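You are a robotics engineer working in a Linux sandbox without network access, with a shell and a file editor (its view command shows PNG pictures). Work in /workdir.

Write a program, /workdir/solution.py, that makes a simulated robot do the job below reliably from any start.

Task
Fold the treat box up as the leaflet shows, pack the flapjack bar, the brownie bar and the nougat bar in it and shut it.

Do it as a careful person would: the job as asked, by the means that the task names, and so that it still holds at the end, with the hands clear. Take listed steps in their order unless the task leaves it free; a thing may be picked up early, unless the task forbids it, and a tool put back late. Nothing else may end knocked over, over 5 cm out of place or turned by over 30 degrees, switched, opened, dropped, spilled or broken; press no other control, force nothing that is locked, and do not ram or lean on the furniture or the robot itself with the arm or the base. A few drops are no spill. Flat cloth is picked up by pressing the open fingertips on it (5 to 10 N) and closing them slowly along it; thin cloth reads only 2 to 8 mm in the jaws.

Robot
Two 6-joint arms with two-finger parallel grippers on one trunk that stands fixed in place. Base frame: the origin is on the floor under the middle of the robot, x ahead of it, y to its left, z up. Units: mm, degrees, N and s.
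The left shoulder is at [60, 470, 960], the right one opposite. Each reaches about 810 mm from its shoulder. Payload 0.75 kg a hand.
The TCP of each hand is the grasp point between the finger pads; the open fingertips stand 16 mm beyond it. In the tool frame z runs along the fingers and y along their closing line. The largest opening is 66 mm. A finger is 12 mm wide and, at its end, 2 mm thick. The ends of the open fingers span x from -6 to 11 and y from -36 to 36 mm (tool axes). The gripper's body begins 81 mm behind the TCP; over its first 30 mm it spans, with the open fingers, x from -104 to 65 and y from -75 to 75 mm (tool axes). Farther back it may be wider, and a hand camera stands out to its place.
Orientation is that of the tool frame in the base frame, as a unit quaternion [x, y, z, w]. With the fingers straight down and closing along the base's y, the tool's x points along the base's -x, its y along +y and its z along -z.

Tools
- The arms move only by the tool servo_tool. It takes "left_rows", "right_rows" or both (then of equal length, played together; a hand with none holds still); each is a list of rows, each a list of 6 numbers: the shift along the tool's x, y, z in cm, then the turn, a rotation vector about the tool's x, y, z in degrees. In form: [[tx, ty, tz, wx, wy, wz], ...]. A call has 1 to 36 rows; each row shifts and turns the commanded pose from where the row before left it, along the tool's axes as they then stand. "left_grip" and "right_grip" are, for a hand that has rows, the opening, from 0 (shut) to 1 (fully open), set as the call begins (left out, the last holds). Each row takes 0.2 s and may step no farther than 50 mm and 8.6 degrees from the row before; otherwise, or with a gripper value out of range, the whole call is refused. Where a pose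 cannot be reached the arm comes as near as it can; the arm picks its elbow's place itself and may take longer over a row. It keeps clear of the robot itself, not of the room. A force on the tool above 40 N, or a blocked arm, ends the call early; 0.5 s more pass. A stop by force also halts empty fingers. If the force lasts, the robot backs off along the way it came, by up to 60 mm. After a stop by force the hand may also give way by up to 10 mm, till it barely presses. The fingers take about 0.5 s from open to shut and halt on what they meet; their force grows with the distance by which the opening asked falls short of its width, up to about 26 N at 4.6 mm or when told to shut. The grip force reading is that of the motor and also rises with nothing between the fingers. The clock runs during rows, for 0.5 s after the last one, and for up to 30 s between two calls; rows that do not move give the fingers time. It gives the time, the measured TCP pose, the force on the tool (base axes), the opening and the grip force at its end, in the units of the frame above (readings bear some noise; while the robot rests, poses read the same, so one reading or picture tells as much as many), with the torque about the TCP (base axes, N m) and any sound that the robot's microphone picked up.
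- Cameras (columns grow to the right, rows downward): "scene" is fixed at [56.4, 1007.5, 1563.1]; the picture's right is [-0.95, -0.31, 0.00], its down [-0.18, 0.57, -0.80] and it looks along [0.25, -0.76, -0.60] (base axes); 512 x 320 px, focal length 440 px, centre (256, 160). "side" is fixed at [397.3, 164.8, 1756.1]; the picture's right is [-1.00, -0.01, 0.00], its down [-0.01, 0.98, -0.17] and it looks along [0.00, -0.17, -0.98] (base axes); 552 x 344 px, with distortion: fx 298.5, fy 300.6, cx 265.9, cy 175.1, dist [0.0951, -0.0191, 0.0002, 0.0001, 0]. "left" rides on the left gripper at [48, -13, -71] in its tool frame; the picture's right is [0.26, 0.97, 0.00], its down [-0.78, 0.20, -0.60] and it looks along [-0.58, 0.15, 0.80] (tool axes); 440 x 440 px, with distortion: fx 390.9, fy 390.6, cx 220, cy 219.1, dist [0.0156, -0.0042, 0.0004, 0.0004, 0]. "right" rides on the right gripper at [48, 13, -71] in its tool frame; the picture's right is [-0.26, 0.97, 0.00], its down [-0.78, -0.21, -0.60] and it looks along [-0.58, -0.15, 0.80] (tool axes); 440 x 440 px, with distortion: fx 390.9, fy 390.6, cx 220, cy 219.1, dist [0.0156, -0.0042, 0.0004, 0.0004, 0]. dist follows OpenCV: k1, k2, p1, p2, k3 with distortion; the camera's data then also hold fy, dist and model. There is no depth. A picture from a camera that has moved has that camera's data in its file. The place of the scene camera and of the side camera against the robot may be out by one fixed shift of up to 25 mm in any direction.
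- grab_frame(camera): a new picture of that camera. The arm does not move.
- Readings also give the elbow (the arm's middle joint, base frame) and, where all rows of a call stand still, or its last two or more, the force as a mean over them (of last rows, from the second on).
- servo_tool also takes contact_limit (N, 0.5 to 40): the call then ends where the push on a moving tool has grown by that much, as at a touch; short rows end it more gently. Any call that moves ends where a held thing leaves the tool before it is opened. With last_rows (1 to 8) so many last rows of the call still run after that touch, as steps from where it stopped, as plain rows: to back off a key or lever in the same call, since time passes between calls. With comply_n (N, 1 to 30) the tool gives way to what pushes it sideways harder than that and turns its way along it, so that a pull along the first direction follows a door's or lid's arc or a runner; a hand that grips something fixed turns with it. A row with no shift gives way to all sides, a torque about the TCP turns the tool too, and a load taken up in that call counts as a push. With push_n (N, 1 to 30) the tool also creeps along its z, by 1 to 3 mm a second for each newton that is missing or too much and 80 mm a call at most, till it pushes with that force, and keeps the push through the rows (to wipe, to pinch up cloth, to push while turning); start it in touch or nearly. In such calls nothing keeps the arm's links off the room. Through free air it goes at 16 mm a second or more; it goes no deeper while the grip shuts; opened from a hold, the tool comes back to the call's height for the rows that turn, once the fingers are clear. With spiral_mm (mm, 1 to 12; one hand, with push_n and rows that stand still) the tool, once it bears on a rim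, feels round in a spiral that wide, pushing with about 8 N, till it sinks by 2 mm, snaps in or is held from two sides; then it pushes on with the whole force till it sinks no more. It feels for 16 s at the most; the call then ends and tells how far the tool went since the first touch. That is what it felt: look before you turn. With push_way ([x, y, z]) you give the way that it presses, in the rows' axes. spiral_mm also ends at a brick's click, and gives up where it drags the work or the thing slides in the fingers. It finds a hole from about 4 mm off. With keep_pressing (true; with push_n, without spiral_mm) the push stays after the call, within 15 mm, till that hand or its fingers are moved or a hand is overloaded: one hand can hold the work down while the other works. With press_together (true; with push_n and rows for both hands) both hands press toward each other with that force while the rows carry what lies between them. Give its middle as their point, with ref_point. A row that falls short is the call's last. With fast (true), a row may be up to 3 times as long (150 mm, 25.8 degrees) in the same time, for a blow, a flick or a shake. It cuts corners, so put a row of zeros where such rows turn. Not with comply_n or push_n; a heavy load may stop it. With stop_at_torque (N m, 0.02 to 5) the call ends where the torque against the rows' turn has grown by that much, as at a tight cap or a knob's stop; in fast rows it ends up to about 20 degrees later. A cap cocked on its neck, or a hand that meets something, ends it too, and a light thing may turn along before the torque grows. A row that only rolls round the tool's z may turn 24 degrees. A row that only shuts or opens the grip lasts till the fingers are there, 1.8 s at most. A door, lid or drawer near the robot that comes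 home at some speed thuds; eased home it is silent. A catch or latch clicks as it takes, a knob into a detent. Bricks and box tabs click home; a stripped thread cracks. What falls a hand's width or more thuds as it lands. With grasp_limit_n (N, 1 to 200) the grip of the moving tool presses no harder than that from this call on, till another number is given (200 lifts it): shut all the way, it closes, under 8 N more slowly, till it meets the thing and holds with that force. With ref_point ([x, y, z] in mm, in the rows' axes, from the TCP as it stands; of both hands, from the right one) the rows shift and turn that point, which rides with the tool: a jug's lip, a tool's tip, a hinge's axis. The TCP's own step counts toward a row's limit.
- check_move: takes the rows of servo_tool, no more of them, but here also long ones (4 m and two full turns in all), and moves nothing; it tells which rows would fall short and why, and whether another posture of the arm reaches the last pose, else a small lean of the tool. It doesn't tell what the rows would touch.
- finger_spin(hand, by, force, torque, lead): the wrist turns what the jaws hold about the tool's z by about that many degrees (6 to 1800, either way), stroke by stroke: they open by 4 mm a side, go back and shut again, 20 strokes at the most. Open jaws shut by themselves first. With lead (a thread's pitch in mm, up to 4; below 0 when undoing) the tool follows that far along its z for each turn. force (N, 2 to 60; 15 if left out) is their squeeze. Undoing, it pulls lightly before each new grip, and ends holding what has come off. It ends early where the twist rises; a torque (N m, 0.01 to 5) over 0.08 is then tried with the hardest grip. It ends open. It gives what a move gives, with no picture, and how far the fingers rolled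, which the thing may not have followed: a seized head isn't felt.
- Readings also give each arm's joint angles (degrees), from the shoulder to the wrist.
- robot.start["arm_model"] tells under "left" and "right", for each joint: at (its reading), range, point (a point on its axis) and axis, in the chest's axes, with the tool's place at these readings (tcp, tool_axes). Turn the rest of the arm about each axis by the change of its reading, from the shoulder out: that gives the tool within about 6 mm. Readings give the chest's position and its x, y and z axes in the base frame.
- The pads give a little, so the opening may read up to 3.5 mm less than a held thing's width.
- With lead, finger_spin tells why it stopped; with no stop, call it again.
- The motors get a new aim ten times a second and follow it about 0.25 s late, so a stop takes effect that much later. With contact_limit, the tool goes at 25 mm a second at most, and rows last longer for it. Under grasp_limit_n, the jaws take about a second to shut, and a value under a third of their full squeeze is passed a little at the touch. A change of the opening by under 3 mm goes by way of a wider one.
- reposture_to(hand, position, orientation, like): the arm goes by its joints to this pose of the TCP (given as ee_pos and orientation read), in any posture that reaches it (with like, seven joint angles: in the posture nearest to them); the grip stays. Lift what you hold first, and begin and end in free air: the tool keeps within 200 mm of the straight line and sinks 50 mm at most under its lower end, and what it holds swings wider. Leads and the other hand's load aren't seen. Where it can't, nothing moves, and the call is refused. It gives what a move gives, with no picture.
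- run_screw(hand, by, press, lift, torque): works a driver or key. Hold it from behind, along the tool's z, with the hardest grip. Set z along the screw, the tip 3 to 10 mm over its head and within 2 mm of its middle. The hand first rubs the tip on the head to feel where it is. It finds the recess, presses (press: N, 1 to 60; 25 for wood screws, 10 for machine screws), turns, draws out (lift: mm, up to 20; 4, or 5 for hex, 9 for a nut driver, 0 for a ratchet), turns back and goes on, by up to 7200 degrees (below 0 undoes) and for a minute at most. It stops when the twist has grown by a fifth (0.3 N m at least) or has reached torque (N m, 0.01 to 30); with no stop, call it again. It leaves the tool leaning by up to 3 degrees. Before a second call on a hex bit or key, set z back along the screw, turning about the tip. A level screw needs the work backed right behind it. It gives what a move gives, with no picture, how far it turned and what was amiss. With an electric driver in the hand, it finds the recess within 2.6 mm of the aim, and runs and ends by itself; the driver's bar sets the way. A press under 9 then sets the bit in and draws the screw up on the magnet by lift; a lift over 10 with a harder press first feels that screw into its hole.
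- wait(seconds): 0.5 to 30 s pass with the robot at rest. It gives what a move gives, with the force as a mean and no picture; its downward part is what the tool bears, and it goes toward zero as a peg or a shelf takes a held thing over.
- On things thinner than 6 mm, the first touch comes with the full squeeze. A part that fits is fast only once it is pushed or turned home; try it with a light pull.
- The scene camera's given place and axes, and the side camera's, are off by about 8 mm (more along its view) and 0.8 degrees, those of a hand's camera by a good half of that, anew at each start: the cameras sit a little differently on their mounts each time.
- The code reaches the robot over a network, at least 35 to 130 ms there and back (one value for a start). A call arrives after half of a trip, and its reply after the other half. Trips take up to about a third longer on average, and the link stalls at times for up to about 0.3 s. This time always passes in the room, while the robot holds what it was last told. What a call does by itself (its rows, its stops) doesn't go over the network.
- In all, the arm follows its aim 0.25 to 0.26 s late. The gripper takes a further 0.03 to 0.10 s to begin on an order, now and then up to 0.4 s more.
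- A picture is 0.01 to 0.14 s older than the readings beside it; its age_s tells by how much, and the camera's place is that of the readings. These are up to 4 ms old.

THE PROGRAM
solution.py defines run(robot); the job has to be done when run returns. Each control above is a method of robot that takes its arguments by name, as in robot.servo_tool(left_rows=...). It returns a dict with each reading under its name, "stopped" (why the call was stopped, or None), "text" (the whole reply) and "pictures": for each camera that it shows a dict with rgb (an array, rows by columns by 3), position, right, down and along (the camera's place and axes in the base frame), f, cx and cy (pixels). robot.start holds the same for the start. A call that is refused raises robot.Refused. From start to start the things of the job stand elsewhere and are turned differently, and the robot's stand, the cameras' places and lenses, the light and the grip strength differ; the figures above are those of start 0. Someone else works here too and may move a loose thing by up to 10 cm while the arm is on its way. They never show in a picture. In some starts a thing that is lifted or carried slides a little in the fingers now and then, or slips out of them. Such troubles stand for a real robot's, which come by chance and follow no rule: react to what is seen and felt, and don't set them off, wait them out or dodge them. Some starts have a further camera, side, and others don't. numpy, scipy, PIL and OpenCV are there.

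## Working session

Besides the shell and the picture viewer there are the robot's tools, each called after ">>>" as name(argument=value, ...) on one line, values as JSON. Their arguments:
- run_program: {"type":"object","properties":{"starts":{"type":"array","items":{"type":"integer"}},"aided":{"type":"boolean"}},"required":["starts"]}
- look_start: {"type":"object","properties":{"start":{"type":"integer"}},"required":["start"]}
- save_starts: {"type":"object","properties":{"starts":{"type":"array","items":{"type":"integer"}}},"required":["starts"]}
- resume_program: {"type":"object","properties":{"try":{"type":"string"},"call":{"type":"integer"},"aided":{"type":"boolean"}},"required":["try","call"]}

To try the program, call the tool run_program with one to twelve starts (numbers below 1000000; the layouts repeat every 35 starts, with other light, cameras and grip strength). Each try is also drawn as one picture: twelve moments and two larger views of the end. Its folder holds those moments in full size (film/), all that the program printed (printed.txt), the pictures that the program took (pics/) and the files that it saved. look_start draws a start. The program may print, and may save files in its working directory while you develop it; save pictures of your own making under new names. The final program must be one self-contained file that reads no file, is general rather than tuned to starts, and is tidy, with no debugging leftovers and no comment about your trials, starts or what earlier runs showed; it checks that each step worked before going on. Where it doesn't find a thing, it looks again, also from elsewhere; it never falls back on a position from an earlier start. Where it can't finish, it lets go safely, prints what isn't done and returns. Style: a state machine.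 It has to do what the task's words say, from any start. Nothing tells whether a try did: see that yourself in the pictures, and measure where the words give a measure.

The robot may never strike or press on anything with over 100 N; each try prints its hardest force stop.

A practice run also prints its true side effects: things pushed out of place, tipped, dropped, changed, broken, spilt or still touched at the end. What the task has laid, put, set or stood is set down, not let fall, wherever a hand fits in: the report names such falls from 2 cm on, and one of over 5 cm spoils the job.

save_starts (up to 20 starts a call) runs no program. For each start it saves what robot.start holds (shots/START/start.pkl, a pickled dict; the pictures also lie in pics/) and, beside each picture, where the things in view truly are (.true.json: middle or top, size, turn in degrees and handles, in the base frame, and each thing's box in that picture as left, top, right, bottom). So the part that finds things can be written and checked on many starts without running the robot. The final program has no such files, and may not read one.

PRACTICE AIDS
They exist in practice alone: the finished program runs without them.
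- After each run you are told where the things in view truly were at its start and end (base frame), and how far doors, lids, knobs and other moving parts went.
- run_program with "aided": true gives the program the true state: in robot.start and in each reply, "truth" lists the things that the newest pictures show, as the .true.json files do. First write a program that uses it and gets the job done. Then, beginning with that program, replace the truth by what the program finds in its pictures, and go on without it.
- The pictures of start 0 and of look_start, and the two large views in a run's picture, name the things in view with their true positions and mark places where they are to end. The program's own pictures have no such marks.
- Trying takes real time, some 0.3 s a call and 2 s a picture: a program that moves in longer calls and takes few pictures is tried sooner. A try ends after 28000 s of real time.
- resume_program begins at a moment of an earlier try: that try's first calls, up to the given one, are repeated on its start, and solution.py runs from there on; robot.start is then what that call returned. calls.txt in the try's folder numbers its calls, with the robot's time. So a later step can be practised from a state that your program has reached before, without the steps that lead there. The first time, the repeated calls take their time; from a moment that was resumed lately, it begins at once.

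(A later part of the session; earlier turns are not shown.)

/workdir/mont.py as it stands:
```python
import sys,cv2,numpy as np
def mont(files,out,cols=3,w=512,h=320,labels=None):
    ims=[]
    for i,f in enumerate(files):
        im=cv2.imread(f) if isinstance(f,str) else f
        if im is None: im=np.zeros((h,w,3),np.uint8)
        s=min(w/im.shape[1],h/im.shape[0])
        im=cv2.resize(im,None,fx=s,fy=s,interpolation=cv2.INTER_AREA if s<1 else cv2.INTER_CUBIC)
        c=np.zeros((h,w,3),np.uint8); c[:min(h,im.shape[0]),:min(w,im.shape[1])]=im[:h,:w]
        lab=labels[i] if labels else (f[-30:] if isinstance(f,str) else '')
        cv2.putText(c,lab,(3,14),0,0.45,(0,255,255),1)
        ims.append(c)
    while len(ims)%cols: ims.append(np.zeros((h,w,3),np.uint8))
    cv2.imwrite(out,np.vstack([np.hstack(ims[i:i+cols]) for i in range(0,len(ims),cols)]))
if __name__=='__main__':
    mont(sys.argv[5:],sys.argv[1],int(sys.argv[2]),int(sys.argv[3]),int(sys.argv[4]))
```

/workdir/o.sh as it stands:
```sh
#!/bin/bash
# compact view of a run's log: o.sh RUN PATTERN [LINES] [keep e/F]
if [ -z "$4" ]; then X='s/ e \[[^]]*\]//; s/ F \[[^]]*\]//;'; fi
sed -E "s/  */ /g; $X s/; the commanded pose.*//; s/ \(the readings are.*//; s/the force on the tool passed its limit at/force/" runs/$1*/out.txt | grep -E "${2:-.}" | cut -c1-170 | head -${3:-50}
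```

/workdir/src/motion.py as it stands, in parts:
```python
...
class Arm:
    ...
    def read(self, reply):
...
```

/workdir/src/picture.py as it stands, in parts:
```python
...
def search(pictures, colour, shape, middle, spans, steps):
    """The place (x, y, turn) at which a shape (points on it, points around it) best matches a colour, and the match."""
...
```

>>> run_program(starts=[5,12,10,21,11,34], aided=true)

```text
start 5: the program ran to its end; ended at 1658 s after 778 calls; force stops 1, the hardest at 42 N; side effects: none; picture: runs/062_start5/film.png
truly, at the start (base frame, mm): treat box middle [397.0, 81.0, 741.0], turned 25.0 degrees; flapjack bar middle [319.0, -250.0, 750.0], turned -113.0 degrees; treat box inside top [397.0, 82.0, 743.0], turned 25.0 degrees; brownie bar middle [427.0, -321.0, 750.0], turned 6.0 degrees; nougat bar middle [548.0, -175.0, 749.0], turned -38.0 degrees; treat box left side middle [289.0, 29.0, 741.0], turned to 0.0 degrees (shut 90.0, open 0.0); treat box left front ear middle [337.0, -73.0, 741.0], turned to -0.0 degrees (shut 90.0, open 0.0); treat box left back ear middle [241.0, 128.0, 741.0], turned to 0.0 degrees (shut 90.0, open 0.0); treat box front wall middle [445.0, -19.0, 741.0], turned to -0.0 degrees (shut 90.0, open 0.0); treat box wall top middle [457.0, -44.0, 741.0], turned to -0.0 degrees (shut 90.0, open 0.0); treat box back wall middle [350.0, 181.0, 741.0], turned to -0.0 degrees (shut 90.0, open 0.0); treat box inner wall middle [468.0, -68.0, 741.0], turned to -0.0 degrees (shut 90.0, open 0.0); treat box left lid wing middle [203.0, 231.0, 741.0], turned to 0.0 degrees (shut 90.0, open 0.0); treat box right side middle [506.0, 133.0, 741.0], turned to 0.0 degrees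 (shut 90.0, open 0.0); treat box right front ear middle [555.0, 31.0, 741.0], turned to -0.0 degrees (shut 90.0, open 0.0); treat box lid middle [304.0, 276.0, 741.0], turned to -0.0 degrees (shut 90.0, open 0.0)
truly, at the end (base frame, mm): treat box middle [390.0, 75.0, 741.0], turned -1.0 degrees; flapjack bar middle [319.0, -250.0, 750.0], turned -113.0 degrees; treat box inside top [390.0, 77.0, 743.0], turned -1.0 degrees; brownie bar middle [427.0, -321.0, 750.0], turned 6.0 degrees; nougat bar middle [548.0, -175.0, 749.0], turned -38.0 degrees; thumb screw middle [465.0, 465.0, 763.0], turned 90.0 degrees; thumb screw middle [525.0, 465.0, 763.0], turned 90.0 degrees; treat box right lid wing middle [506.0, 292.0, 742.0], turned to 0.2 degrees (shut 90.0, open 0.0); treat box lid flap middle [398.0, 392.0, 742.0], turned to 0.1 degrees (shut 90.0, open 0.0); treat box lid middle [395.0, 291.0, 742.0], turned to -0.2 degrees (shut 90.0, open 0.0); parts pad middle [465.0, 540.0, 750.0], turned -90.0 degrees; camera cover middle [493.0, 570.0, 755.0], turned -90.0 degrees; treat box right back ear middle [465.0, 157.0, 769.0], turned to 88.9 degrees (shut 90.0, open 0.0); face plate middle [390.0, 570.0, 761.0], turned -90.0 degrees; treat box back wall middle [393.0, 186.0, 742.0], turned to 0.1 degrees (shut 90.0, open 0.0); treat box left lid wing middle [285.0, 297.0, 742.0], turned to 0.1 degrees (shut 90.0, open 0.0)
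truly, parts that move: treat box left side turns from 90 (shut) to 0 (open) degrees: 0 at the start, 0 to 141.9 on the way, 82.9 at the end; treat box left front ear turns from 90 (shut) to 0 (open) degrees: -0 at the start, -17.4 to 144.2 on the way, 83.4 at the end; treat box left back ear turns from 90 (shut) to 0 (open) degrees: 0 at the start, -17.4 to 160.1 on the way, 94.3 at the end; treat box front wall turns from 90 (shut) to 0 (open) degrees: -0 at the start, -0 to 3.8 on the way, 0 at the end; treat box wall top turns from 90 (shut) to 0 (open) degrees: -0 at the start, -0.4 to 4.9 on the way, 0.1 at the end; treat box back wall turns from 90 (shut) to 0 (open) degrees: -0 at the start, -0.2 to 0.4 on the way, 0.1 at the end; treat box inner wall turns from 90 (shut) to 0 (open) degrees: -0 at the start, -0.3 to 4.7 on the way, -0 at the end; treat box left lid wing turns from 90 (shut) to 0 (open) degrees: 0 at the start, 0 to 0.3 on the way, 0.1 at the end
Giving up on the front wall. Not done: close front, fold lid edges, fold back, pack bars, shut box.

start 12: the program ran to its end; ended at 1521 s after 725 calls; force stops 1, the hardest at 45 N; side effects: none; picture: runs/062_start12/film.png
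truly, at the start (base frame, mm): treat box middle [475.0, 252.0, 742.0], turned -14.0 degrees; flapjack bar middle [356.0, -125.0, 750.0], turned 160.0 degrees; treat box inside top [475.0, 253.0, 743.0], turned -14.0 degrees; brownie bar middle [563.0, 14.0, 750.0], turned 25.0 degrees; nougat bar middle [498.0, -97.0, 749.0], turned 27.0 degrees; treat box left side middle [358.0, 281.0, 742.0], turned to -0.0 degrees (shut 90.0, open 0.0); treat box back wall middle [502.0, 359.0, 742.0], turned to -0.0 degrees (shut 90.0, open 0.0); treat box left back ear middle [385.0, 388.0, 742.0], turned to 0.0 degrees (shut 90.0, open 0.0); treat box front wall middle [448.0, 144.0, 742.0], turned to -0.1 degrees (shut 90.0, open 0.0); treat box left front ear middle [331.0, 171.0, 742.0], turned to -0.0 degrees (shut 90.0, open 0.0); treat box wall top middle [442.0, 117.0, 742.0], turned to -0.0 degrees (shut 90.0, open 0.0); treat box right side middle [592.0, 222.0, 742.0], turned to -0.0 degrees (shut 90.0, open 0.0); treat box right back ear middle [618.0, 329.0, 742.0], turned to 0.0 degrees (shut 90.0, open 0.0); treat box lid middle [527.0, 461.0, 741.0], turned to 0.0 degrees (shut 90.0, open 0.0); treat box inner wall middle [435.0, 91.0, 742.0], turned to 0.0 degrees (shut 90.0, open 0.0); treat box left lid wing middle [421.0, 491.0, 742.0], turned to 0.0 degrees (shut 90.0, open 0.0)
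truly, at the end (base frame, mm): treat box middle [404.0, 84.0, 742.0], turned 0.0 degrees; flapjack bar middle [309.0, -142.0, 750.0], turned -179.0 degrees; treat box inside top [404.0, 85.0, 743.0], turned 0.0 degrees; brownie bar middle [631.0, -117.0, 750.0], turned 46.0 degrees; nougat bar middle [560.0, -107.0, 749.0], turned 45.0 degrees; treat box right lid wing middle [513.0, 304.0, 742.0], turned to 0.1 degrees (shut 90.0, open 0.0); treat box lid flap middle [402.0, 401.0, 742.0], turned to 0.3 degrees (shut 90.0, open 0.0); treat box lid middle [403.0, 300.0, 741.0], turned to 0.0 degrees (shut 90.0, open 0.0); treat box right back ear middle [473.0, 167.0, 766.0], turned to 89.6 degrees (shut 90.0, open 0.0); treat box back wall middle [403.0, 195.0, 742.0], turned to -0.0 degrees (shut 90.0, open 0.0); treat box left lid wing middle [292.0, 303.0, 742.0], turned to 0.1 degrees (shut 90.0, open 0.0); box leaflet middle [765.0, 237.0, 873.0], turned -88.0 degrees; treat box left back ear middle [333.0, 168.0, 766.0], turned to 86.7 degrees (shut 90.0, open 0.0); thumb screw middle [465.0, 665.0, 763.0], turned 90.0 degrees; thumb screw middle [525.0, 665.0, 763.0], turned 90.0 degrees; treat box right side middle [500.0, 84.0, 766.0], turned to 89.8 degrees (shut 90.0, open 0.0)
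truly, parts that move: treat box left side turns from 90 (shut) to 0 (open) degrees: -0 at the start, -0 to 141.2 on the way, 88.9 at the end; treat box back wall turns from 90 (shut) to 0 (open) degrees: -0 at the start, -0.1 to 0.8 on the way, -0 at the end; treat box left back ear turns from 90 (shut) to 0 (open) degrees: 0 at the start, -13.9 to 149.1 on the way, 86.7 at the end; treat box front wall turns from 90 (shut) to 0 (open) degrees: -0.1 at the start, -0.1 to 90.6 on the way, 89.5 at the end; treat box left front ear turns from 90 (shut) to 0 (open) degrees: -0 at the start, -13.9 to 142.4 on the way, 89.6 at the end; treat box wall top turns from 90 (shut) to 0 (open) degrees: -0 at the start, -0.1 to 97.4 on the way, 81.8 at the end; treat box right side turns from 90 (shut) to 0 (open) degrees: -0 at the start, -0 to 158.8 on the way, 89.8 at the end; treat box right back ear turns from 90 (shut) to 0 (open) degrees: 0 at the start, -72.2 to 154 on the way, 89.6 at the end
Giving up on the front wall. Not done: close front, fold lid edges, fold back, pack bars, shut box.

start 10: the program ran to its end; ended at 1609 s after 760 calls; force stops 1, the hardest at 40 N; side effects: none; picture: runs/062_start10/film.png
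truly, at the start (base frame, mm): treat box middle [430.0, 15.0, 741.0], turned -11.0 degrees; flapjack bar middle [433.0, -239.0, 750.0], turned -38.0 degrees; treat box inside top [431.0, 17.0, 743.0], turned -11.0 degrees; brownie bar middle [566.0, -161.0, 752.0], turned -169.0 degrees; nougat bar middle [668.0, -121.0, 749.0], turned -77.0 degrees; treat box inner wall middle [398.0, -147.0, 741.0], turned to -0.0 degrees (shut 90.0, open 0.0); treat box wall top middle [404.0, -121.0, 741.0], turned to -0.0 degrees (shut 90.0, open 0.0); treat box left back ear middle [333.0, 146.0, 741.0], turned to 0.0 degrees (shut 90.0, open 0.0); treat box left side middle [312.0, 38.0, 741.0], turned to 0.0 degrees (shut 90.0, open 0.0); treat box front wall middle [409.0, -94.0, 741.0], turned to -0.0 degrees (shut 90.0, open 0.0); treat box back wall middle [452.0, 124.0, 741.0], turned to -0.0 degrees (shut 90.0, open 0.0); treat box right front ear middle [527.0, -119.0, 741.0], turned to -0.0 degrees (shut 90.0, open 0.0); treat box left front ear middle [290.0, -72.0, 741.0], turned to -0.0 degrees (shut 90.0, open 0.0); treat box left lid wing middle [364.0, 252.0, 741.0], turned to 0.0 degrees (shut 90.0, open 0.0); treat box lid middle [472.0, 227.0, 741.0], turned to 0.0 degrees (shut 90.0, open 0.0); treat box right back ear middle [570.0, 100.0, 741.0], turned to 0.0 degrees (shut 90.0, open 0.0)
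truly, at the end (base frame, mm): treat box middle [400.0, 57.0, 742.0], turned 0.0 degrees; flapjack bar middle [433.0, -239.0, 750.0], turned -38.0 degrees; treat box inside top [400.0, 58.0, 743.0], turned 0.0 degrees; brownie bar middle [566.0, -210.0, 750.0], turned -149.0 degrees; nougat bar middle [668.0, -121.0, 749.0], turned -77.0 degrees; thumb screw middle [515.0, 515.0, 763.0], turned 90.0 degrees; treat box lid flap middle [402.0, 374.0, 742.0], turned to 0.3 degrees (shut 90.0, open 0.0); thumb screw middle [575.0, 515.0, 763.0], turned 90.0 degrees; treat box right lid wing middle [512.0, 275.0, 742.0], turned to 0.3 degrees (shut 90.0, open 0.0); treat box lid middle [402.0, 273.0, 741.0], turned to 0.0 degrees (shut 90.0, open 0.0); treat box right back ear middle [474.0, 140.0, 769.0], turned to 88.1 degrees (shut 90.0, open 0.0); parts pad middle [515.0, 590.0, 750.0], turned -90.0 degrees; face plate middle [440.0, 620.0, 761.0], turned -90.0 degrees; treat box left lid wing middle [291.0, 277.0, 742.0], turned to 0.1 degrees (shut 90.0, open 0.0); treat box back wall middle [401.0, 168.0, 742.0], turned to -0.0 degrees (shut 90.0, open 0.0); camera cover middle [543.0, 620.0, 755.0], turned -90.0 degrees
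truly, parts that move: treat box inner wall turns from 90 (shut) to 0 (open) degrees: -0 at the start, -0.1 to 111.1 on the way, 65.6 at the end; treat box wall top turns from 90 (shut) to 0 (open) degrees: -0 at the start, -0 to 90.8 on the way, 26.9 at the end; treat box left back ear turns from 90 (shut) to 0 (open) degrees: 0 at the start, -11.9 to 150.6 on the way, 87.2 at the end; treat box left side turns from 90 (shut) to 0 (open) degrees: 0 at the start, 0 to 140.2 on the way, 82.2 at the end; treat box front wall turns from 90 (shut) to 0 (open) degrees: -0 at the start, -0.1 to 91.5 on the way, 47.5 at the end; treat box back wall turns from 90 (shut) to 0 (open) degrees: -0 at the start, -0.1 to 9.9 on the way, -0 at the end; treat box right front ear turns from 90 (shut) to 0 (open) degrees: -0 at the start, -12.3 to 149.9 on the way, 80.9 at the end; treat box left front ear turns from 90 (shut) to 0 (open) degrees: -0 at the start, -11.9 to 144.6 on the way, 81.5 at the end
Giving up on the front wall. Not done: close front, fold lid edges, fold back, pack bars, shut box.

start 21: the program ran to its end; ended at 1882 s after 885 calls; force stops 2, the hardest at 40 N; side effects: none; picture: runs/062_start21/film.png
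truly, at the start (base frame, mm): treat box middle [473.0, 37.0, 741.0], turned 6.0 degrees; flapjack bar middle [315.0, -100.0, 750.0], turned -79.0 degrees; treat box inside top [473.0, 38.0, 743.0], turned 6.0 degrees; brownie bar middle [476.0, -128.0, 753.0], turned 135.0 degrees; nougat bar middle [611.0, -134.0, 751.0], turned -144.0 degrees; treat box left side middle [353.0, 23.0, 741.0], turned to -0.0 degrees (shut 90.0, open 0.0); treat box left back ear middle [341.0, 133.0, 741.0], turned to 0.0 degrees (shut 90.0, open 0.0); treat box inner wall middle [491.0, -127.0, 741.0], turned to 0.0 degrees (shut 90.0, open 0.0); treat box wall top middle [488.0, -101.0, 741.0], turned to -0.0 degrees (shut 90.0, open 0.0); treat box back wall middle [461.0, 147.0, 741.0], turned to 0.0 degrees (shut 90.0, open 0.0); treat box left front ear middle [365.0, -88.0, 742.0], turned to -0.0 degrees (shut 90.0, open 0.0); treat box front wall middle [485.0, -73.0, 741.0], turned to -0.0 degrees (shut 90.0, open 0.0); treat box left lid wing middle [339.0, 243.0, 741.0], turned to 0.0 degrees (shut 90.0, open 0.0); treat box lid middle [449.0, 252.0, 741.0], turned to 0.0 degrees (shut 90.0, open 0.0); treat box right front ear middle [605.0, -62.0, 741.0], turned to -0.0 degrees (shut 90.0, open 0.0); treat box right side middle [593.0, 50.0, 741.0], turned to 0.0 degrees (shut 90.0, open 0.0)
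truly, at the end (base frame, mm): treat box middle [390.0, 9.0, 741.0], turned 1.0 degrees; flapjack bar middle [330.0, 13.0, 753.0], turned 91.0 degrees; treat box inside top [390.0, 11.0, 743.0], turned 1.0 degrees; brownie bar middle [393.0, 13.0, 753.0], turned -89.0 degrees; nougat bar middle [448.0, 13.0, 752.0], turned -89.0 degrees; thumb screw middle [465.0, 565.0, 763.0], turned 90.0 degrees; parts pad middle [465.0, 640.0, 750.0], turned -90.0 degrees; treat box right back ear middle [458.0, 93.0, 766.0], turned to 89.4 degrees (shut 90.0, open 0.0); box leaflet middle [742.0, 147.0, 873.0], turned -91.0 degrees; treat box back wall middle [389.0, 96.0, 766.0], turned to 87.5 degrees (shut 90.0, open 0.0); camera cover middle [493.0, 670.0, 755.0], turned -90.0 degrees; treat box wall top middle [391.0, -75.0, 790.0], turned to 89.7 degrees (shut 90.0, open 0.0); face plate middle [390.0, 670.0, 761.0], turned -90.0 degrees; treat box right front ear middle [458.0, -74.0, 766.0], turned to 89.6 degrees (shut 90.0, open 0.0); treat box front wall middle [391.0, -78.0, 766.0], turned to 89.4 degrees (shut 90.0, open 0.0); treat box left back ear middle [319.0, 91.0, 766.0], turned to 89.4 degrees (shut 90.0, open 0.0)
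truly, parts that move: treat box left side turns from 90 (shut) to 0 (open) degrees: -0 at the start, -0 to 142.3 on the way, 89.6 at the end; treat box left back ear turns from 90 (shut) to 0 (open) degrees: 0 at the start, -17.2 to 151.9 on the way, 89.4 at the end; treat box inner wall turns from 90 (shut) to 0 (open) degrees: 0 at the start, -0.1 to 109.1 on the way, 89.4 at the end; treat box wall top turns from 90 (shut) to 0 (open) degrees: -0 at the start, -0 to 97.5 on the way, 89.7 at the end; treat box back wall turns from 90 (shut) to 0 (open) degrees: 0 at the start, -0.2 to 90.5 on the way, 87.5 at the end; treat box left front ear turns from 90 (shut) to 0 (open) degrees: -0 at the start, -17.3 to 159.4 on the way, 89.6 at the end; treat box front wall turns from 90 (shut) to 0 (open) degrees: -0 at the start, -0.1 to 90.9 on the way, 89.4 at the end; treat box left lid wing turns from 90 (shut) to 0 (open) degrees: 0 at the start, 0 to 165.1 on the way, 96 at the end
In shut_box: the left arm finds no posture for its move.

start 11: the program ran to its end; ended at 2295 s after 1051 calls; force stops 5, the hardest at 42 N; side effects: none; picture: runs/062_start11/film.png
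truly, at the start (base frame, mm): treat box middle [295.0, 109.0, 742.0], turned 7.0 degrees; flapjack bar middle [484.0, -106.0, 750.0], turned -42.0 degrees; treat box inside top [295.0, 111.0, 743.0], turned 7.0 degrees; brownie bar middle [459.0, -222.0, 750.0], turned -167.0 degrees; nougat bar middle [335.0, -168.0, 749.0], turned 178.0 degrees; treat box back wall middle [281.0, 219.0, 742.0], turned to -0.1 degrees (shut 90.0, open 0.0); treat box right side middle [415.0, 125.0, 742.0], turned to -0.0 degrees (shut 90.0, open 0.0); treat box right back ear middle [400.0, 234.0, 742.0], turned to -0.0 degrees (shut 90.0, open 0.0); treat box front wall middle [310.0, -1.0, 742.0], turned to 0.0 degrees (shut 90.0, open 0.0); treat box left side middle [176.0, 94.0, 742.0], turned to -0.0 degrees (shut 90.0, open 0.0); treat box right front ear middle [429.0, 13.0, 742.0], turned to 0.0 degrees (shut 90.0, open 0.0); treat box wall top middle [313.0, -28.0, 742.0], turned to 0.0 degrees (shut 90.0, open 0.0); treat box left back ear middle [162.0, 203.0, 742.0], turned to -0.0 degrees (shut 90.0, open 0.0); treat box inner wall middle [317.0, -54.0, 742.0], turned to 0.0 degrees (shut 90.0, open 0.0); treat box lid middle [267.0, 324.0, 741.0], turned to 0.1 degrees (shut 90.0, open 0.0); treat box left front ear middle [190.0, -18.0, 742.0], turned to 0.0 degrees (shut 90.0, open 0.0)
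truly, at the end (base frame, mm): treat box middle [421.0, -85.0, 741.0], turned -5.0 degrees; flapjack bar middle [361.0, -84.0, 753.0], turned -94.0 degrees; treat box inside top [421.0, -83.0, 743.0], turned -5.0 degrees; brownie bar middle [423.0, -77.0, 753.0], turned -94.0 degrees; nougat bar middle [483.0, -99.0, 752.0], turned 84.0 degrees; thumb screw middle [425.0, 515.0, 763.0], turned 90.0 degrees; thumb screw middle [365.0, 515.0, 763.0], turned 90.0 degrees; treat box lid flap middle [422.0, -64.0, 926.0], turned to 44.6 degrees (shut 90.0, open 0.0); treat box wall top middle [414.0, -168.0, 789.0], turned to 94.2 degrees (shut 90.0, open 0.0); treat box right front ear middle [480.0, -173.0, 765.0], turned to 89.6 degrees (shut 90.0, open 0.0); treat box front wall middle [414.0, -171.0, 766.0], turned to 89.4 degrees (shut 90.0, open 0.0); treat box inner wall middle [414.0, -164.0, 765.0], turned to 85.0 degrees (shut 90.0, open 0.0); treat box left front ear middle [347.0, -162.0, 765.0], turned to 89.6 degrees (shut 90.0, open 0.0); parts pad middle [365.0, 590.0, 750.0], turned -90.0 degrees; camera cover middle [393.0, 620.0, 755.0], turned -90.0 degrees; box leaflet middle [672.0, 102.0, 873.0], turned -91.0 degrees
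truly, parts that move: treat box back wall turns from 90 (shut) to 0 (open) degrees: -0.1 at the start, -0.3 to 90.6 on the way, 48.8 at the end; treat box right side turns from 90 (shut) to 0 (open) degrees: -0 at the start, -0 to 145.7 on the way, 91.6 at the end; treat box right back ear turns from 90 (shut) to 0 (open) degrees: -0 at the start, -25.6 to 152.1 on the way, 90.1 at the end; treat box front wall turns from 90 (shut) to 0 (open) degrees: 0 at the start, -0.1 to 90.8 on the way, 89.4 at the end; treat box left side turns from 90 (shut) to 0 (open) degrees: -0 at the start, -0 to 143 on the way, 91.6 at the end; treat box right front ear turns from 90 (shut) to 0 (open) degrees: 0 at the start, -25.4 to 149.1 on the way, 89.6 at the end; treat box wall top turns from 90 (shut) to 0 (open) degrees: 0 at the start, 0 to 97.4 on the way, 94.2 at the end; treat box left back ear turns from 90 (shut) to 0 (open) degrees: -0 at the start, -18.1 to 148.2 on the way, 89.1 at the end
Giving up on shutting the lid. Not done: shut box.

start 34: the program ran to its end; ended at 2095 s after 1027 calls; force stops 5, the hardest at 44 N; side effects: none; picture: runs/062_start34/film.png
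truly, at the start (base frame, mm): treat box middle [375.0, 82.0, 742.0], turned -22.0 degrees; flapjack bar middle [319.0, -158.0, 752.0], turned 19.0 degrees; treat box inside top [376.0, 83.0, 743.0], turned -22.0 degrees; brownie bar middle [635.0, -184.0, 750.0], turned 121.0 degrees; nougat bar middle [489.0, -184.0, 749.0], turned 20.0 degrees; treat box left side middle [263.0, 127.0, 742.0], turned to -0.0 degrees (shut 90.0, open 0.0); treat box left front ear middle [221.0, 23.0, 742.0], turned to 0.0 degrees (shut 90.0, open 0.0); treat box front wall middle [333.0, -21.0, 742.0], turned to -0.0 degrees (shut 90.0, open 0.0); treat box right front ear middle [444.0, -68.0, 742.0], turned to 0.0 degrees (shut 90.0, open 0.0); treat box inner wall middle [312.0, -71.0, 741.0], turned to -0.0 degrees (shut 90.0, open 0.0); treat box wall top middle [322.0, -46.0, 742.0], turned to -0.0 degrees (shut 90.0, open 0.0); treat box left back ear middle [305.0, 229.0, 742.0], turned to 0.0 degrees (shut 90.0, open 0.0); treat box back wall middle [417.0, 184.0, 742.0], turned to -0.0 degrees (shut 90.0, open 0.0); treat box right side middle [487.0, 36.0, 742.0], turned to -0.0 degrees (shut 90.0, open 0.0); treat box right back ear middle [528.0, 138.0, 742.0], turned to 0.0 degrees (shut 90.0, open 0.0); treat box left lid wing middle [356.0, 327.0, 742.0], turned to 0.0 degrees (shut 90.0, open 0.0)
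truly, at the end (base frame, mm): treat box middle [397.0, 23.0, 741.0], turned -1.0 degrees; flapjack bar middle [341.0, 31.0, 753.0], turned -90.0 degrees; treat box inside top [397.0, 25.0, 743.0], turned -1.0 degrees; brownie bar middle [400.0, 25.0, 753.0], turned -90.0 degrees; nougat bar middle [458.0, 24.0, 752.0], turned 89.0 degrees; thumb screw middle [475.0, 515.0, 763.0], turned 90.0 degrees; thumb screw middle [415.0, 515.0, 763.0], turned 90.0 degrees; box leaflet middle [699.0, 182.0, 873.0], turned -88.0 degrees; parts pad middle [415.0, 590.0, 750.0], turned -90.0 degrees; camera cover middle [443.0, 620.0, 755.0], turned -90.0 degrees; treat box right back ear middle [467.0, 105.0, 766.0], turned to 89.4 degrees (shut 90.0, open 0.0); treat box back wall middle [398.0, 110.0, 766.0], turned to 87.5 degrees (shut 90.0, open 0.0); face plate middle [340.0, 620.0, 761.0], turned -90.0 degrees; treat box left back ear middle [328.0, 107.0, 766.0], turned to 89.4 degrees (shut 90.0, open 0.0); treat box wall top middle [395.0, -61.0, 789.0], turned to 93.9 degrees (shut 90.0, open 0.0); treat box right front ear middle [463.0, -62.0, 766.0], turned to 89.6 degrees (shut 90.0, open 0.0)
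truly, parts that move: treat box left side turns from 90 (shut) to 0 (open) degrees: -0 at the start, -0 to 156.7 on the way, 89.8 at the end; treat box left front ear turns from 90 (shut) to 0 (open) degrees: 0 at the start, -65.1 to 153.7 on the way, 89.6 at the end; treat box front wall turns from 90 (shut) to 0 (open) degrees: -0 at the start, -0.1 to 90.6 on the way, 89.5 at the end; treat box right front ear turns from 90 (shut) to 0 (open) degrees: 0 at the start, -17.9 to 149.7 on the way, 89.6 at the end; treat box inner wall turns from 90 (shut) to 0 (open) degrees: -0 at the start, -1.5 to 109.2 on the way, 86.4 at the end; treat box wall top turns from 90 (shut) to 0 (open) degrees: -0 at the start, -0 to 98 on the way, 93.9 at the end; treat box left back ear turns from 90 (shut) to 0 (open) degrees: 0 at the start, -65 to 146.1 on the way, 89.4 at the end; treat box back wall turns from 90 (shut) to 0 (open) degrees: -0 at the start, -1.1 to 90.5 on the way, 87.5 at the end
In shut_box: the left arm met something on its way.
```

```bash
cd /workdir; cat > sum.py <<'E'
import sys,glob,re,itertools,os,time
for d in sorted(glob.glob('runs/%s*'%sys.argv[1])):
    L=open(d+'/out.txt').read().split('\n'); st=[l.split() for l in L if l.startswith('##')]
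    o=' '.join('%s@%s*%d'%(k.replace('fold_','')[:6],g[0][1],len(g)) for k,g in ((k,list(g)) for k,g in itertools.groupby(st[:-1],lambda s:s[2])))
    print(d[5:],time.strftime('%H:%M',time.gmtime(min(map(os.path.getmtime,glob.glob(d+'/job*.pkl'))))),o,*st[-1][1:],'stops',sum('force on' in l or 'blocked' in l for l in L),'looks<.78:',sum('LOOK' in l and float(l.split()[-1])<.78 for l in L))
    for k,g in itertools.groupby([l for l in L if re.search('TROUBLE|GIVEUP|Error',l)],lambda l:l.split(' [')[0].split(' ',1)[1]):
        g=list(g); print('    ',g[0].split()[0],k[:100],'x%d'%len(g))
E
python3 sum.py 062
```

```text
062_start10 18:52 survey@0*1 find_b@71*1 clear_@81*3 sides@118*8 ears@274*6 square@358*3 close_@391*8 END 760 done real 1476 cpu 23 stops 1 looks<.78: 0
     758 GIVEUP the front wall x1
062_start11 18:52 survey@0*1 find_b@77*1 clear_@87*3 sides@123*12 ears@348*5 square@413*3 close_@451*3 lid_ed@551*11 back@754*4 pack_b@812*4 shut_b@902*5 END 1051 done real 1993 cpu 46 stops 5 looks<.78: 10
     1050 GIVEUP shutting the lid x1
062_start12 18:52 survey@0*1 find_b@72*1 clear_@83*6 sides@175*10 ears@375*5 square@441*3 close_@477*7 END 725 done real 1343 cpu 28 stops 1 looks<.78: 1
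     723 GIVEUP the front wall x1
062_start21 18:53 survey@0*1 find_b@72*1 clear_@83*5 sides@159*7 ears@295*6 square@383*3 close_@418*3 lid_ed@518*10 back@699*3 pack_b@747*4 shut_b@840*2 recove@877*1 shut_b@883*1 END 885 done real 1495 cpu 40 stops 2 looks<.78: 7
     877 TROUBLE the left arm finds no posture for its move x1
062_start34 18:53 survey@0*1 find_b@72*1 clear_@82*3 sides@118*9 ears@305*7 square@405*3 close_@440*5 lid_ed@630*10 back@818*4 pack_b@876*5 shut_b@973*2 recove@1014*1 shut_b@1025*1 END 1027 done real 1687 cpu 38 stops 5 looks<.78: 2
     1014 TROUBLE the left arm met something on its way x1
062_start5 18:52 survey@0*1 find_b@72*1 clear_@82*2 sides@98*10 ears@291*6 square@374*3 close_@411*7 END 778 done real 1431 cpu 23 stops 1 looks<.78: 0
     776 GIVEUP the front wall x1
```

```bash
cd /workdir; ls runs/062_start21/film | tail -4; python3 - <<'E'
import cv2,glob
from mont import mont
ims=[]
for s in (21,34,11):
    f=sorted(glob.glob(f'runs/062_start{s}/pics/*_scene.png'),key=lambda x:int(x.split('/')[-1].split('_')[0]))[-1]
    g=sorted(glob.glob(f'runs/062_start{s}/pics/*t.png'),key=lambda x:int(x.split('/')[-1].split('_')[0]))[-1]
    ims+=[cv2.imread(g)]
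mont(ims,'tmp/a.png',3,330,330,['21','34','11'])
E
./o.sh 062_start5 . 2000 1 | sed -n '/^## 411/,/^## 4[6-9]/p' | cut -c1-130 | head -24
```

```text
08_1507s.png
09_1685s.png
10_1806s.png
11_1882s.png
## 411 square_sides t=973 real 808
## 411 close_front t=973 real 808
417 stage 0 e [-5.6 -1.8 -0.5] g 0.0/25 F [-7 -6 15] [384, 60] -1 L=83 R=83 LF=84 RF=88 F=0 T=0 I=-0
418 stage 0 e [-3.5 1.6 -0.3] g 0.0/25 F [ -8 -20 10] [384, 60] -1 L=83 R=83 LF=84 RF=88 F=0 T=0 I=-0
419 stage 0 e [-1.9 3.9 -0.9] g 0.0/26 F [ 5 -11 -3] [386, 63] -1 L=83 R=83 LF=84 RF=88 F=3 T=5 I=4
420 stage 0 e [-17. 28.8 6.7] g 0.0/26 F [ 3 4 -3] [386, 63] -1 L=83 R=83 LF=84 RF=88 F=0 T=-0 I=-0
421 stage 0 e [-11.9 18.7 4.1] g 0.0/26 F [ 4 5 -3] [386, 63] -1 L=83 R=83 LF=84 RF=88 F=0 T=-0 I=-0
422 stage 0 e [-6.9 8. 0.2] g 0.0/25 F [ 5 3 -4] [386, 63] -1 L=83 R=83 LF=84 RF=88 F=0 T=-0 I=-0
423 stage 0 e [ 0.6 -1. -1. ] g 0.0/25 F [-5 -4 2] [386, 63] -1 L=83 R=83 LF=84 RF=88 F=0 T=-0 I=-0
424 stage 0 e [-1.5 1. -1.5] g 0.0/25 F [0 1 3] [386, 63] -1 L=83 R=83 LF=84 RF=88 F=0 T=-0 I=-0
425 stage 0 e [-2.9 5.6 1.3] g 0.0/25 F [-2 -2 2] [386, 63] -1 L=83 R=83 LF=84 RF=88 F=0 T=-0 I=-0
426 stage 0 e [-4.9 7.6 2.7] g 0.0/25 F [ 4 5 -4] [386, 63] -1 L=83 R=83 LF=84 RF=88 F=0 T=-0 I=-0
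427 stage 0 e [-3.1 6.1 2.1] g 0.0/25 F [ 2 2 -4] [386, 63] -1 L=83 R=83 LF=84 RF=88 F=0 T=-0 I=-0
428 stage 54 e [-4.6 5.3 1.1] g 54.3/0 F [0 2 3] [386, 63] -1 L=83 R=83 LF=84 RF=88 F=0 T=-0 I=-0
429 stage 54 e [-3.3 3.3 0.3] g 54.3/0 F [-4 -4 2] [386, 63] -1 L=83 R=83 LF=84 RF=88 F=0 T=-0 I=-0
430 stage 54 e [-2.7 3.3 -0.2] g 54.3/0 F [-5 -5 3] [386, 63] -1 L=83 R=83 LF=84 RF=88 F=0 T=-0 I=-0
431 stage 54 e [-7.7 4.1 -1.7] g 54.3/0 F [-4 -6 3] [386, 63] -1 L=83 R=83 LF=84 RF=88 F=0 T=-0 I=-0
432 stage 54 e [-5.8 -0.3 -7.5] g 54.3/0 F [-5 -6 4] [386, 63] -1 L=83 R=83 LF=84 RF=88 F=0 T=-0 I=-0
433 pinched e [-2.9 1.8 -3.6] g 12.8/0 F [-4 -6 2] [386, 63] -1 L=83 R=83 LF=84 RF=88 F=0 T=-0 I=-0
435 ahead e [ 1.5 -0.9 0.4] g 0.0/26 F [ -6 -10 2] [386, 63] -1 L=83 R=83 LF=84 RF=88 F=0 T=-0 I=-0
436 back e [-2.3 0.5 -2. ] g 0.0/26 F [ 6 8 -4] [386, 63] -1 L=83 R=83 LF=84 RF=88 F=0 T=-0 I=-0
437 level e [ 0.8 -0.2 0.4] g 0.0/26 F [ -7 -10 2] [386, 63] -1 L=83 R=83 LF=84 RF=88 F=0 T=-0 I=-0
438 light e [0.8 0.5 0.3] g 0.0/26 F [-7 -9 2] [386, 63] -1 L=83 R=83 LF=84 RF=88 F=0 T=-0 I=-0
439 down e [-1.8 -3.6 -8.5] g 0.0/26 F [ 2 3 12] [386, 63] -1 L=83 R=83 LF=84 RF=88 F=0 T=-0 I=-0
```

View /workdir/tmp/a.png

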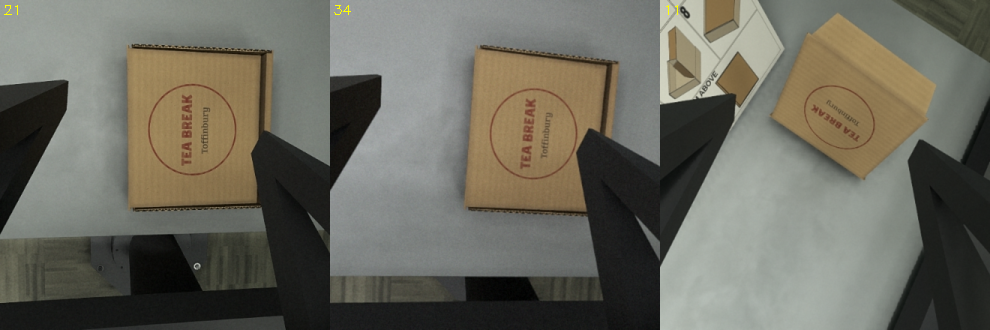

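```bash
cd /workdir && f(){ ./o.sh 062_start$1 . 3000 $4 | awk '/^##/{on=($3=="close_front")} on' | grep -E "$2" | sed -E 's/ \[[0-9]+, -?[0-9]+\] -?[0-9]+//; s/ L=[0-9]+ R=[0-9]+//' | cut -c1-120 | head -$3; echo; }; f 12 "LOOK|click|##" 14; f 10 "." 52 ; f 34 "LOOK|click|pinched|down" 22
```

```text
## 477 close_front t=1027 real 870
533 LOOK [400 85 0] [ 0.2 0.1 -0.2] L=89/90 R=90/91 LF=90/81 RF=90/81 F=90/89 T=79/68 I=100/-18 0.85
## 533 close_front t=1134 real 996
 !! 558 ['heard: click, click']
571 LOOK [401 86 0] [ 0.7 0.6 -0.1] L=89/90 R=90/90 LF=90/82 RF=90/81 F=90/89 T=81/66 I=98/-15 0.84
## 571 close_front t=1210 real 1067
609 LOOK [400 86 0] [ 0.7 -0.1 -0. ] L=89/90 R=90/91 LF=90/84 RF=90/81 F=90/89 T=82/69 I=98/-16 0.85
## 609 close_front t=1285 real 1136
647 LOOK [400 86 0] [ 0.4 -0.3 -0.1] L=89/90 R=90/91 RF=90/82 F=90/89 T=82/70 I=97/-17 0.86
## 647 close_front t=1360 real 1208
685 LOOK [402 86 0] [ 0.7 0.1 -0. ] L=89/90 R=90/90 LF=90/84 RF=90/81 F=90/89 T=82/71 I=97/-18 0.85
## 685 close_front t=1435 real 1272
723 LOOK [402 86 0] [ 0.6 -0.1 -0.1] L=89/90 R=90/91 RF=90/80 F=90/89 T=82/71 I=97/-18 0.85
## 723 close_front t=1510 real 1338

## 391 close_front t=886 real 713
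397 stage 0 g 0.0/25 LF=84 RF=87 F=0 T=0 I=-0
398 stage 0 g 0.0/24 LF=84 RF=87 F=0 T=0 I=0
399 stage 0 g 0.0/24 LF=84 RF=87 F=3 T=6 I=6
400 stage 0 g 0.0/25 LF=84 RF=87 F=2 T=22 I=15
401 stage 0 g 0.0/25 LF=84 RF=87 F=6 T=28 I=15
402 stage 0 g 0.0/24 LF=84 RF=87 F=11 T=31 I=15
403 stage 0 g 0.0/24 LF=84 RF=87 F=11 T=42 I=15
404 stage 0 g 0.0/25 LF=84 RF=87 F=-0 T=49 I=13
405 stage 0 g 0.0/25 LF=84 RF=87 F=6 T=64 I=12
406 stage 0 g 0.0/25 LF=84 RF=87 F=18 T=62 I=11
407 stage 0 g 0.0/25 LF=84 RF=87 F=30 T=63 I=11
408 stage 54 g 54.5/0 LF=84 RF=87 F=46 T=65 I=11
409 stage 54 g 54.2/0 LF=84 RF=87 F=60 T=66 I=11
410 stage 54 g 54.2/0 LF=88 RF=88 F=81 T=56 I=9
411 stage 54 g 54.2/0 LF=99 RF=99 F=92 T=55 I=14
412 stage 54 g 54.8/1 LF=98 RF=98 F=91 T=55 I=35
413 pinched g 20.6/9 LF=90 RF=90 F=89 T=91 I=70
415 ahead g 14.2/19 LF=90 RF=90 F=90 T=73 I=98
416 back g 13.0/33 LF=90 RF=90 F=90 T=64 I=110
417 level g 8.4/32 LF=90 RF=90 F=90 T=73 I=107
418 light g 8.7/12 LF=90 RF=90 F=90 T=74 I=107
419 down g 9.0/10 LF=90 RF=90 F=90 T=75 I=106
421 ahead g 8.4/33 tilt1 LF=90 RF=90 F=90 T=76 I=105
422 back g 13.9/33 LF=90 RF=90 F=90 T=71 I=108
423 level g 8.1/33 LF=90 RF=90 F=90 T=74 I=106
424 light g 8.7/12 LF=90 RF=90 F=90 T=74 I=106
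425 down g 9.0/9 LF=90 RF=90 F=90 T=75 I=106
427 ahead g 8.4/33 tilt1 LF=90 RF=90 F=90 T=74 I=106
428 back g 13.9/33 LF=90 RF=90 F=90 T=70 I=109
429 level g 8.1/33 LF=90 RF=90 F=90 T=72 I=108
430 light g 8.7/12 LF=90 RF=90 F=90 T=72 I=108
431 down g 8.7/9 LF=90 RF=90 F=90 T=73 I=107
433 ahead g 8.4/33 tilt1 LF=90 RF=90 F=90 T=73 I=107
434 back g 13.6/32 LF=90 RF=90 F=90 T=68 I=107
435 level g 8.1/33 LF=90 RF=90 F=90 T=71 I=109
436 light g 8.7/12 LF=90 RF=90 F=90 T=71 I=109
437 down g 9.0/8 LF=90 RF=90 F=90 T=72 I=108
439 ahead g 8.4/34 tilt1 LF=90 RF=90 F=90 T=72 I=108
440 back g 13.9/33 LF=90 RF=90 F=90 T=66 I=108
441 level g 8.1/33 LF=90 RF=90 F=90 T=70 I=110
442 light g 8.7/12 LF=90 RF=90 F=90 T=70 I=110
443 down g 9.0/8 LF=90 RF=90 F=90 T=71 I=109
444 opened g 29.9/0 LF=90 RF=90 F=90 T=70 I=109
446 front released g 29.9/0 LF=84 RF=88 F=52 T=46 I=64
451 LOOK [393 58 0] [-0.5 0.9 -0. ] L=82/83 R=82/83 F=52/52 T=46/43 I=64/65 0.92
## 451 close_front t=1001 real 863
458 stage 0 g 0.9/1 LF=84 RF=88 F=52 T=46 I=64
459 stage 0 g 0.0/26 LF=84 RF=88 F=52 T=46 I=64
460 stage 0 g 0.0/26 LF=84 RF=88 F=52 T=46 I=64
461 stage 0 g 0.0/26 LF=84 RF=88 F=52 T=46 I=64
462 stage 0 g 0.0/26 LF=84 RF=88 F=52 T=46 I=64

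462 pinched g 17.9/0 LF=90 RF=87 F=0 T=7 I=-2
468 down g 0.0/25 LF=90 RF=87 F=-0 T=7 I=-2
474 down g 0.0/26 LF=90 RF=87 F=-0 T=7 I=-2
480 down g 0.0/26 LF=90 RF=87 F=-0 T=7 I=-2
486 down g 0.0/26 LF=90 RF=87 F=-0 T=7 I=-1
492 down g 0.0/25 LF=90 RF=87 F=-0 T=7 I=-1
500 LOOK [390 77 0] [ 0.7 -0.2 0.1] L=92/93 R=84/85 F=0/1 T=7/7 I=-1/-4 0.88
523 pinched g 22.6/7 LF=90 RF=91 F=90 T=98 I=58
529 down g 11.3/9 LF=90 RF=90 F=90 T=70 I=106
535 down g 9.0/11 LF=90 RF=90 F=90 T=80 I=100
 !! 536 ['heard: click, click']
541 down g 9.4/9 LF=90 RF=90 F=90 T=80 I=100
549 LOOK [389 74 0] [ 0.4 -0.4 -0. ] L=91/92 R=89/90 F=90/90 T=80/-6 I=99/78 0.80
572 pinched g 22.6/0 LF=90 RF=90 F=90 T=80 I=99
578 down g 9.0/9 LF=90 RF=90 F=90 T=81 I=100
587 LOOK [390 76 0] [ 1.6 -0. -0.1] L=91/92 R=89/90 F=90/90 T=80/-12 I=99/82 0.81
610 pinched g 19.5/0 LF=90 RF=90 F=90 T=80 I=99
616 down g 9.0/10 LF=90 RF=90 F=90 T=81 I=100
625 LOOK [390 76 0] [ 1.2 0.2 -0. ] L=91/92 R=89/90 F=90/89 T=80/78 I=99/70 0.78
```

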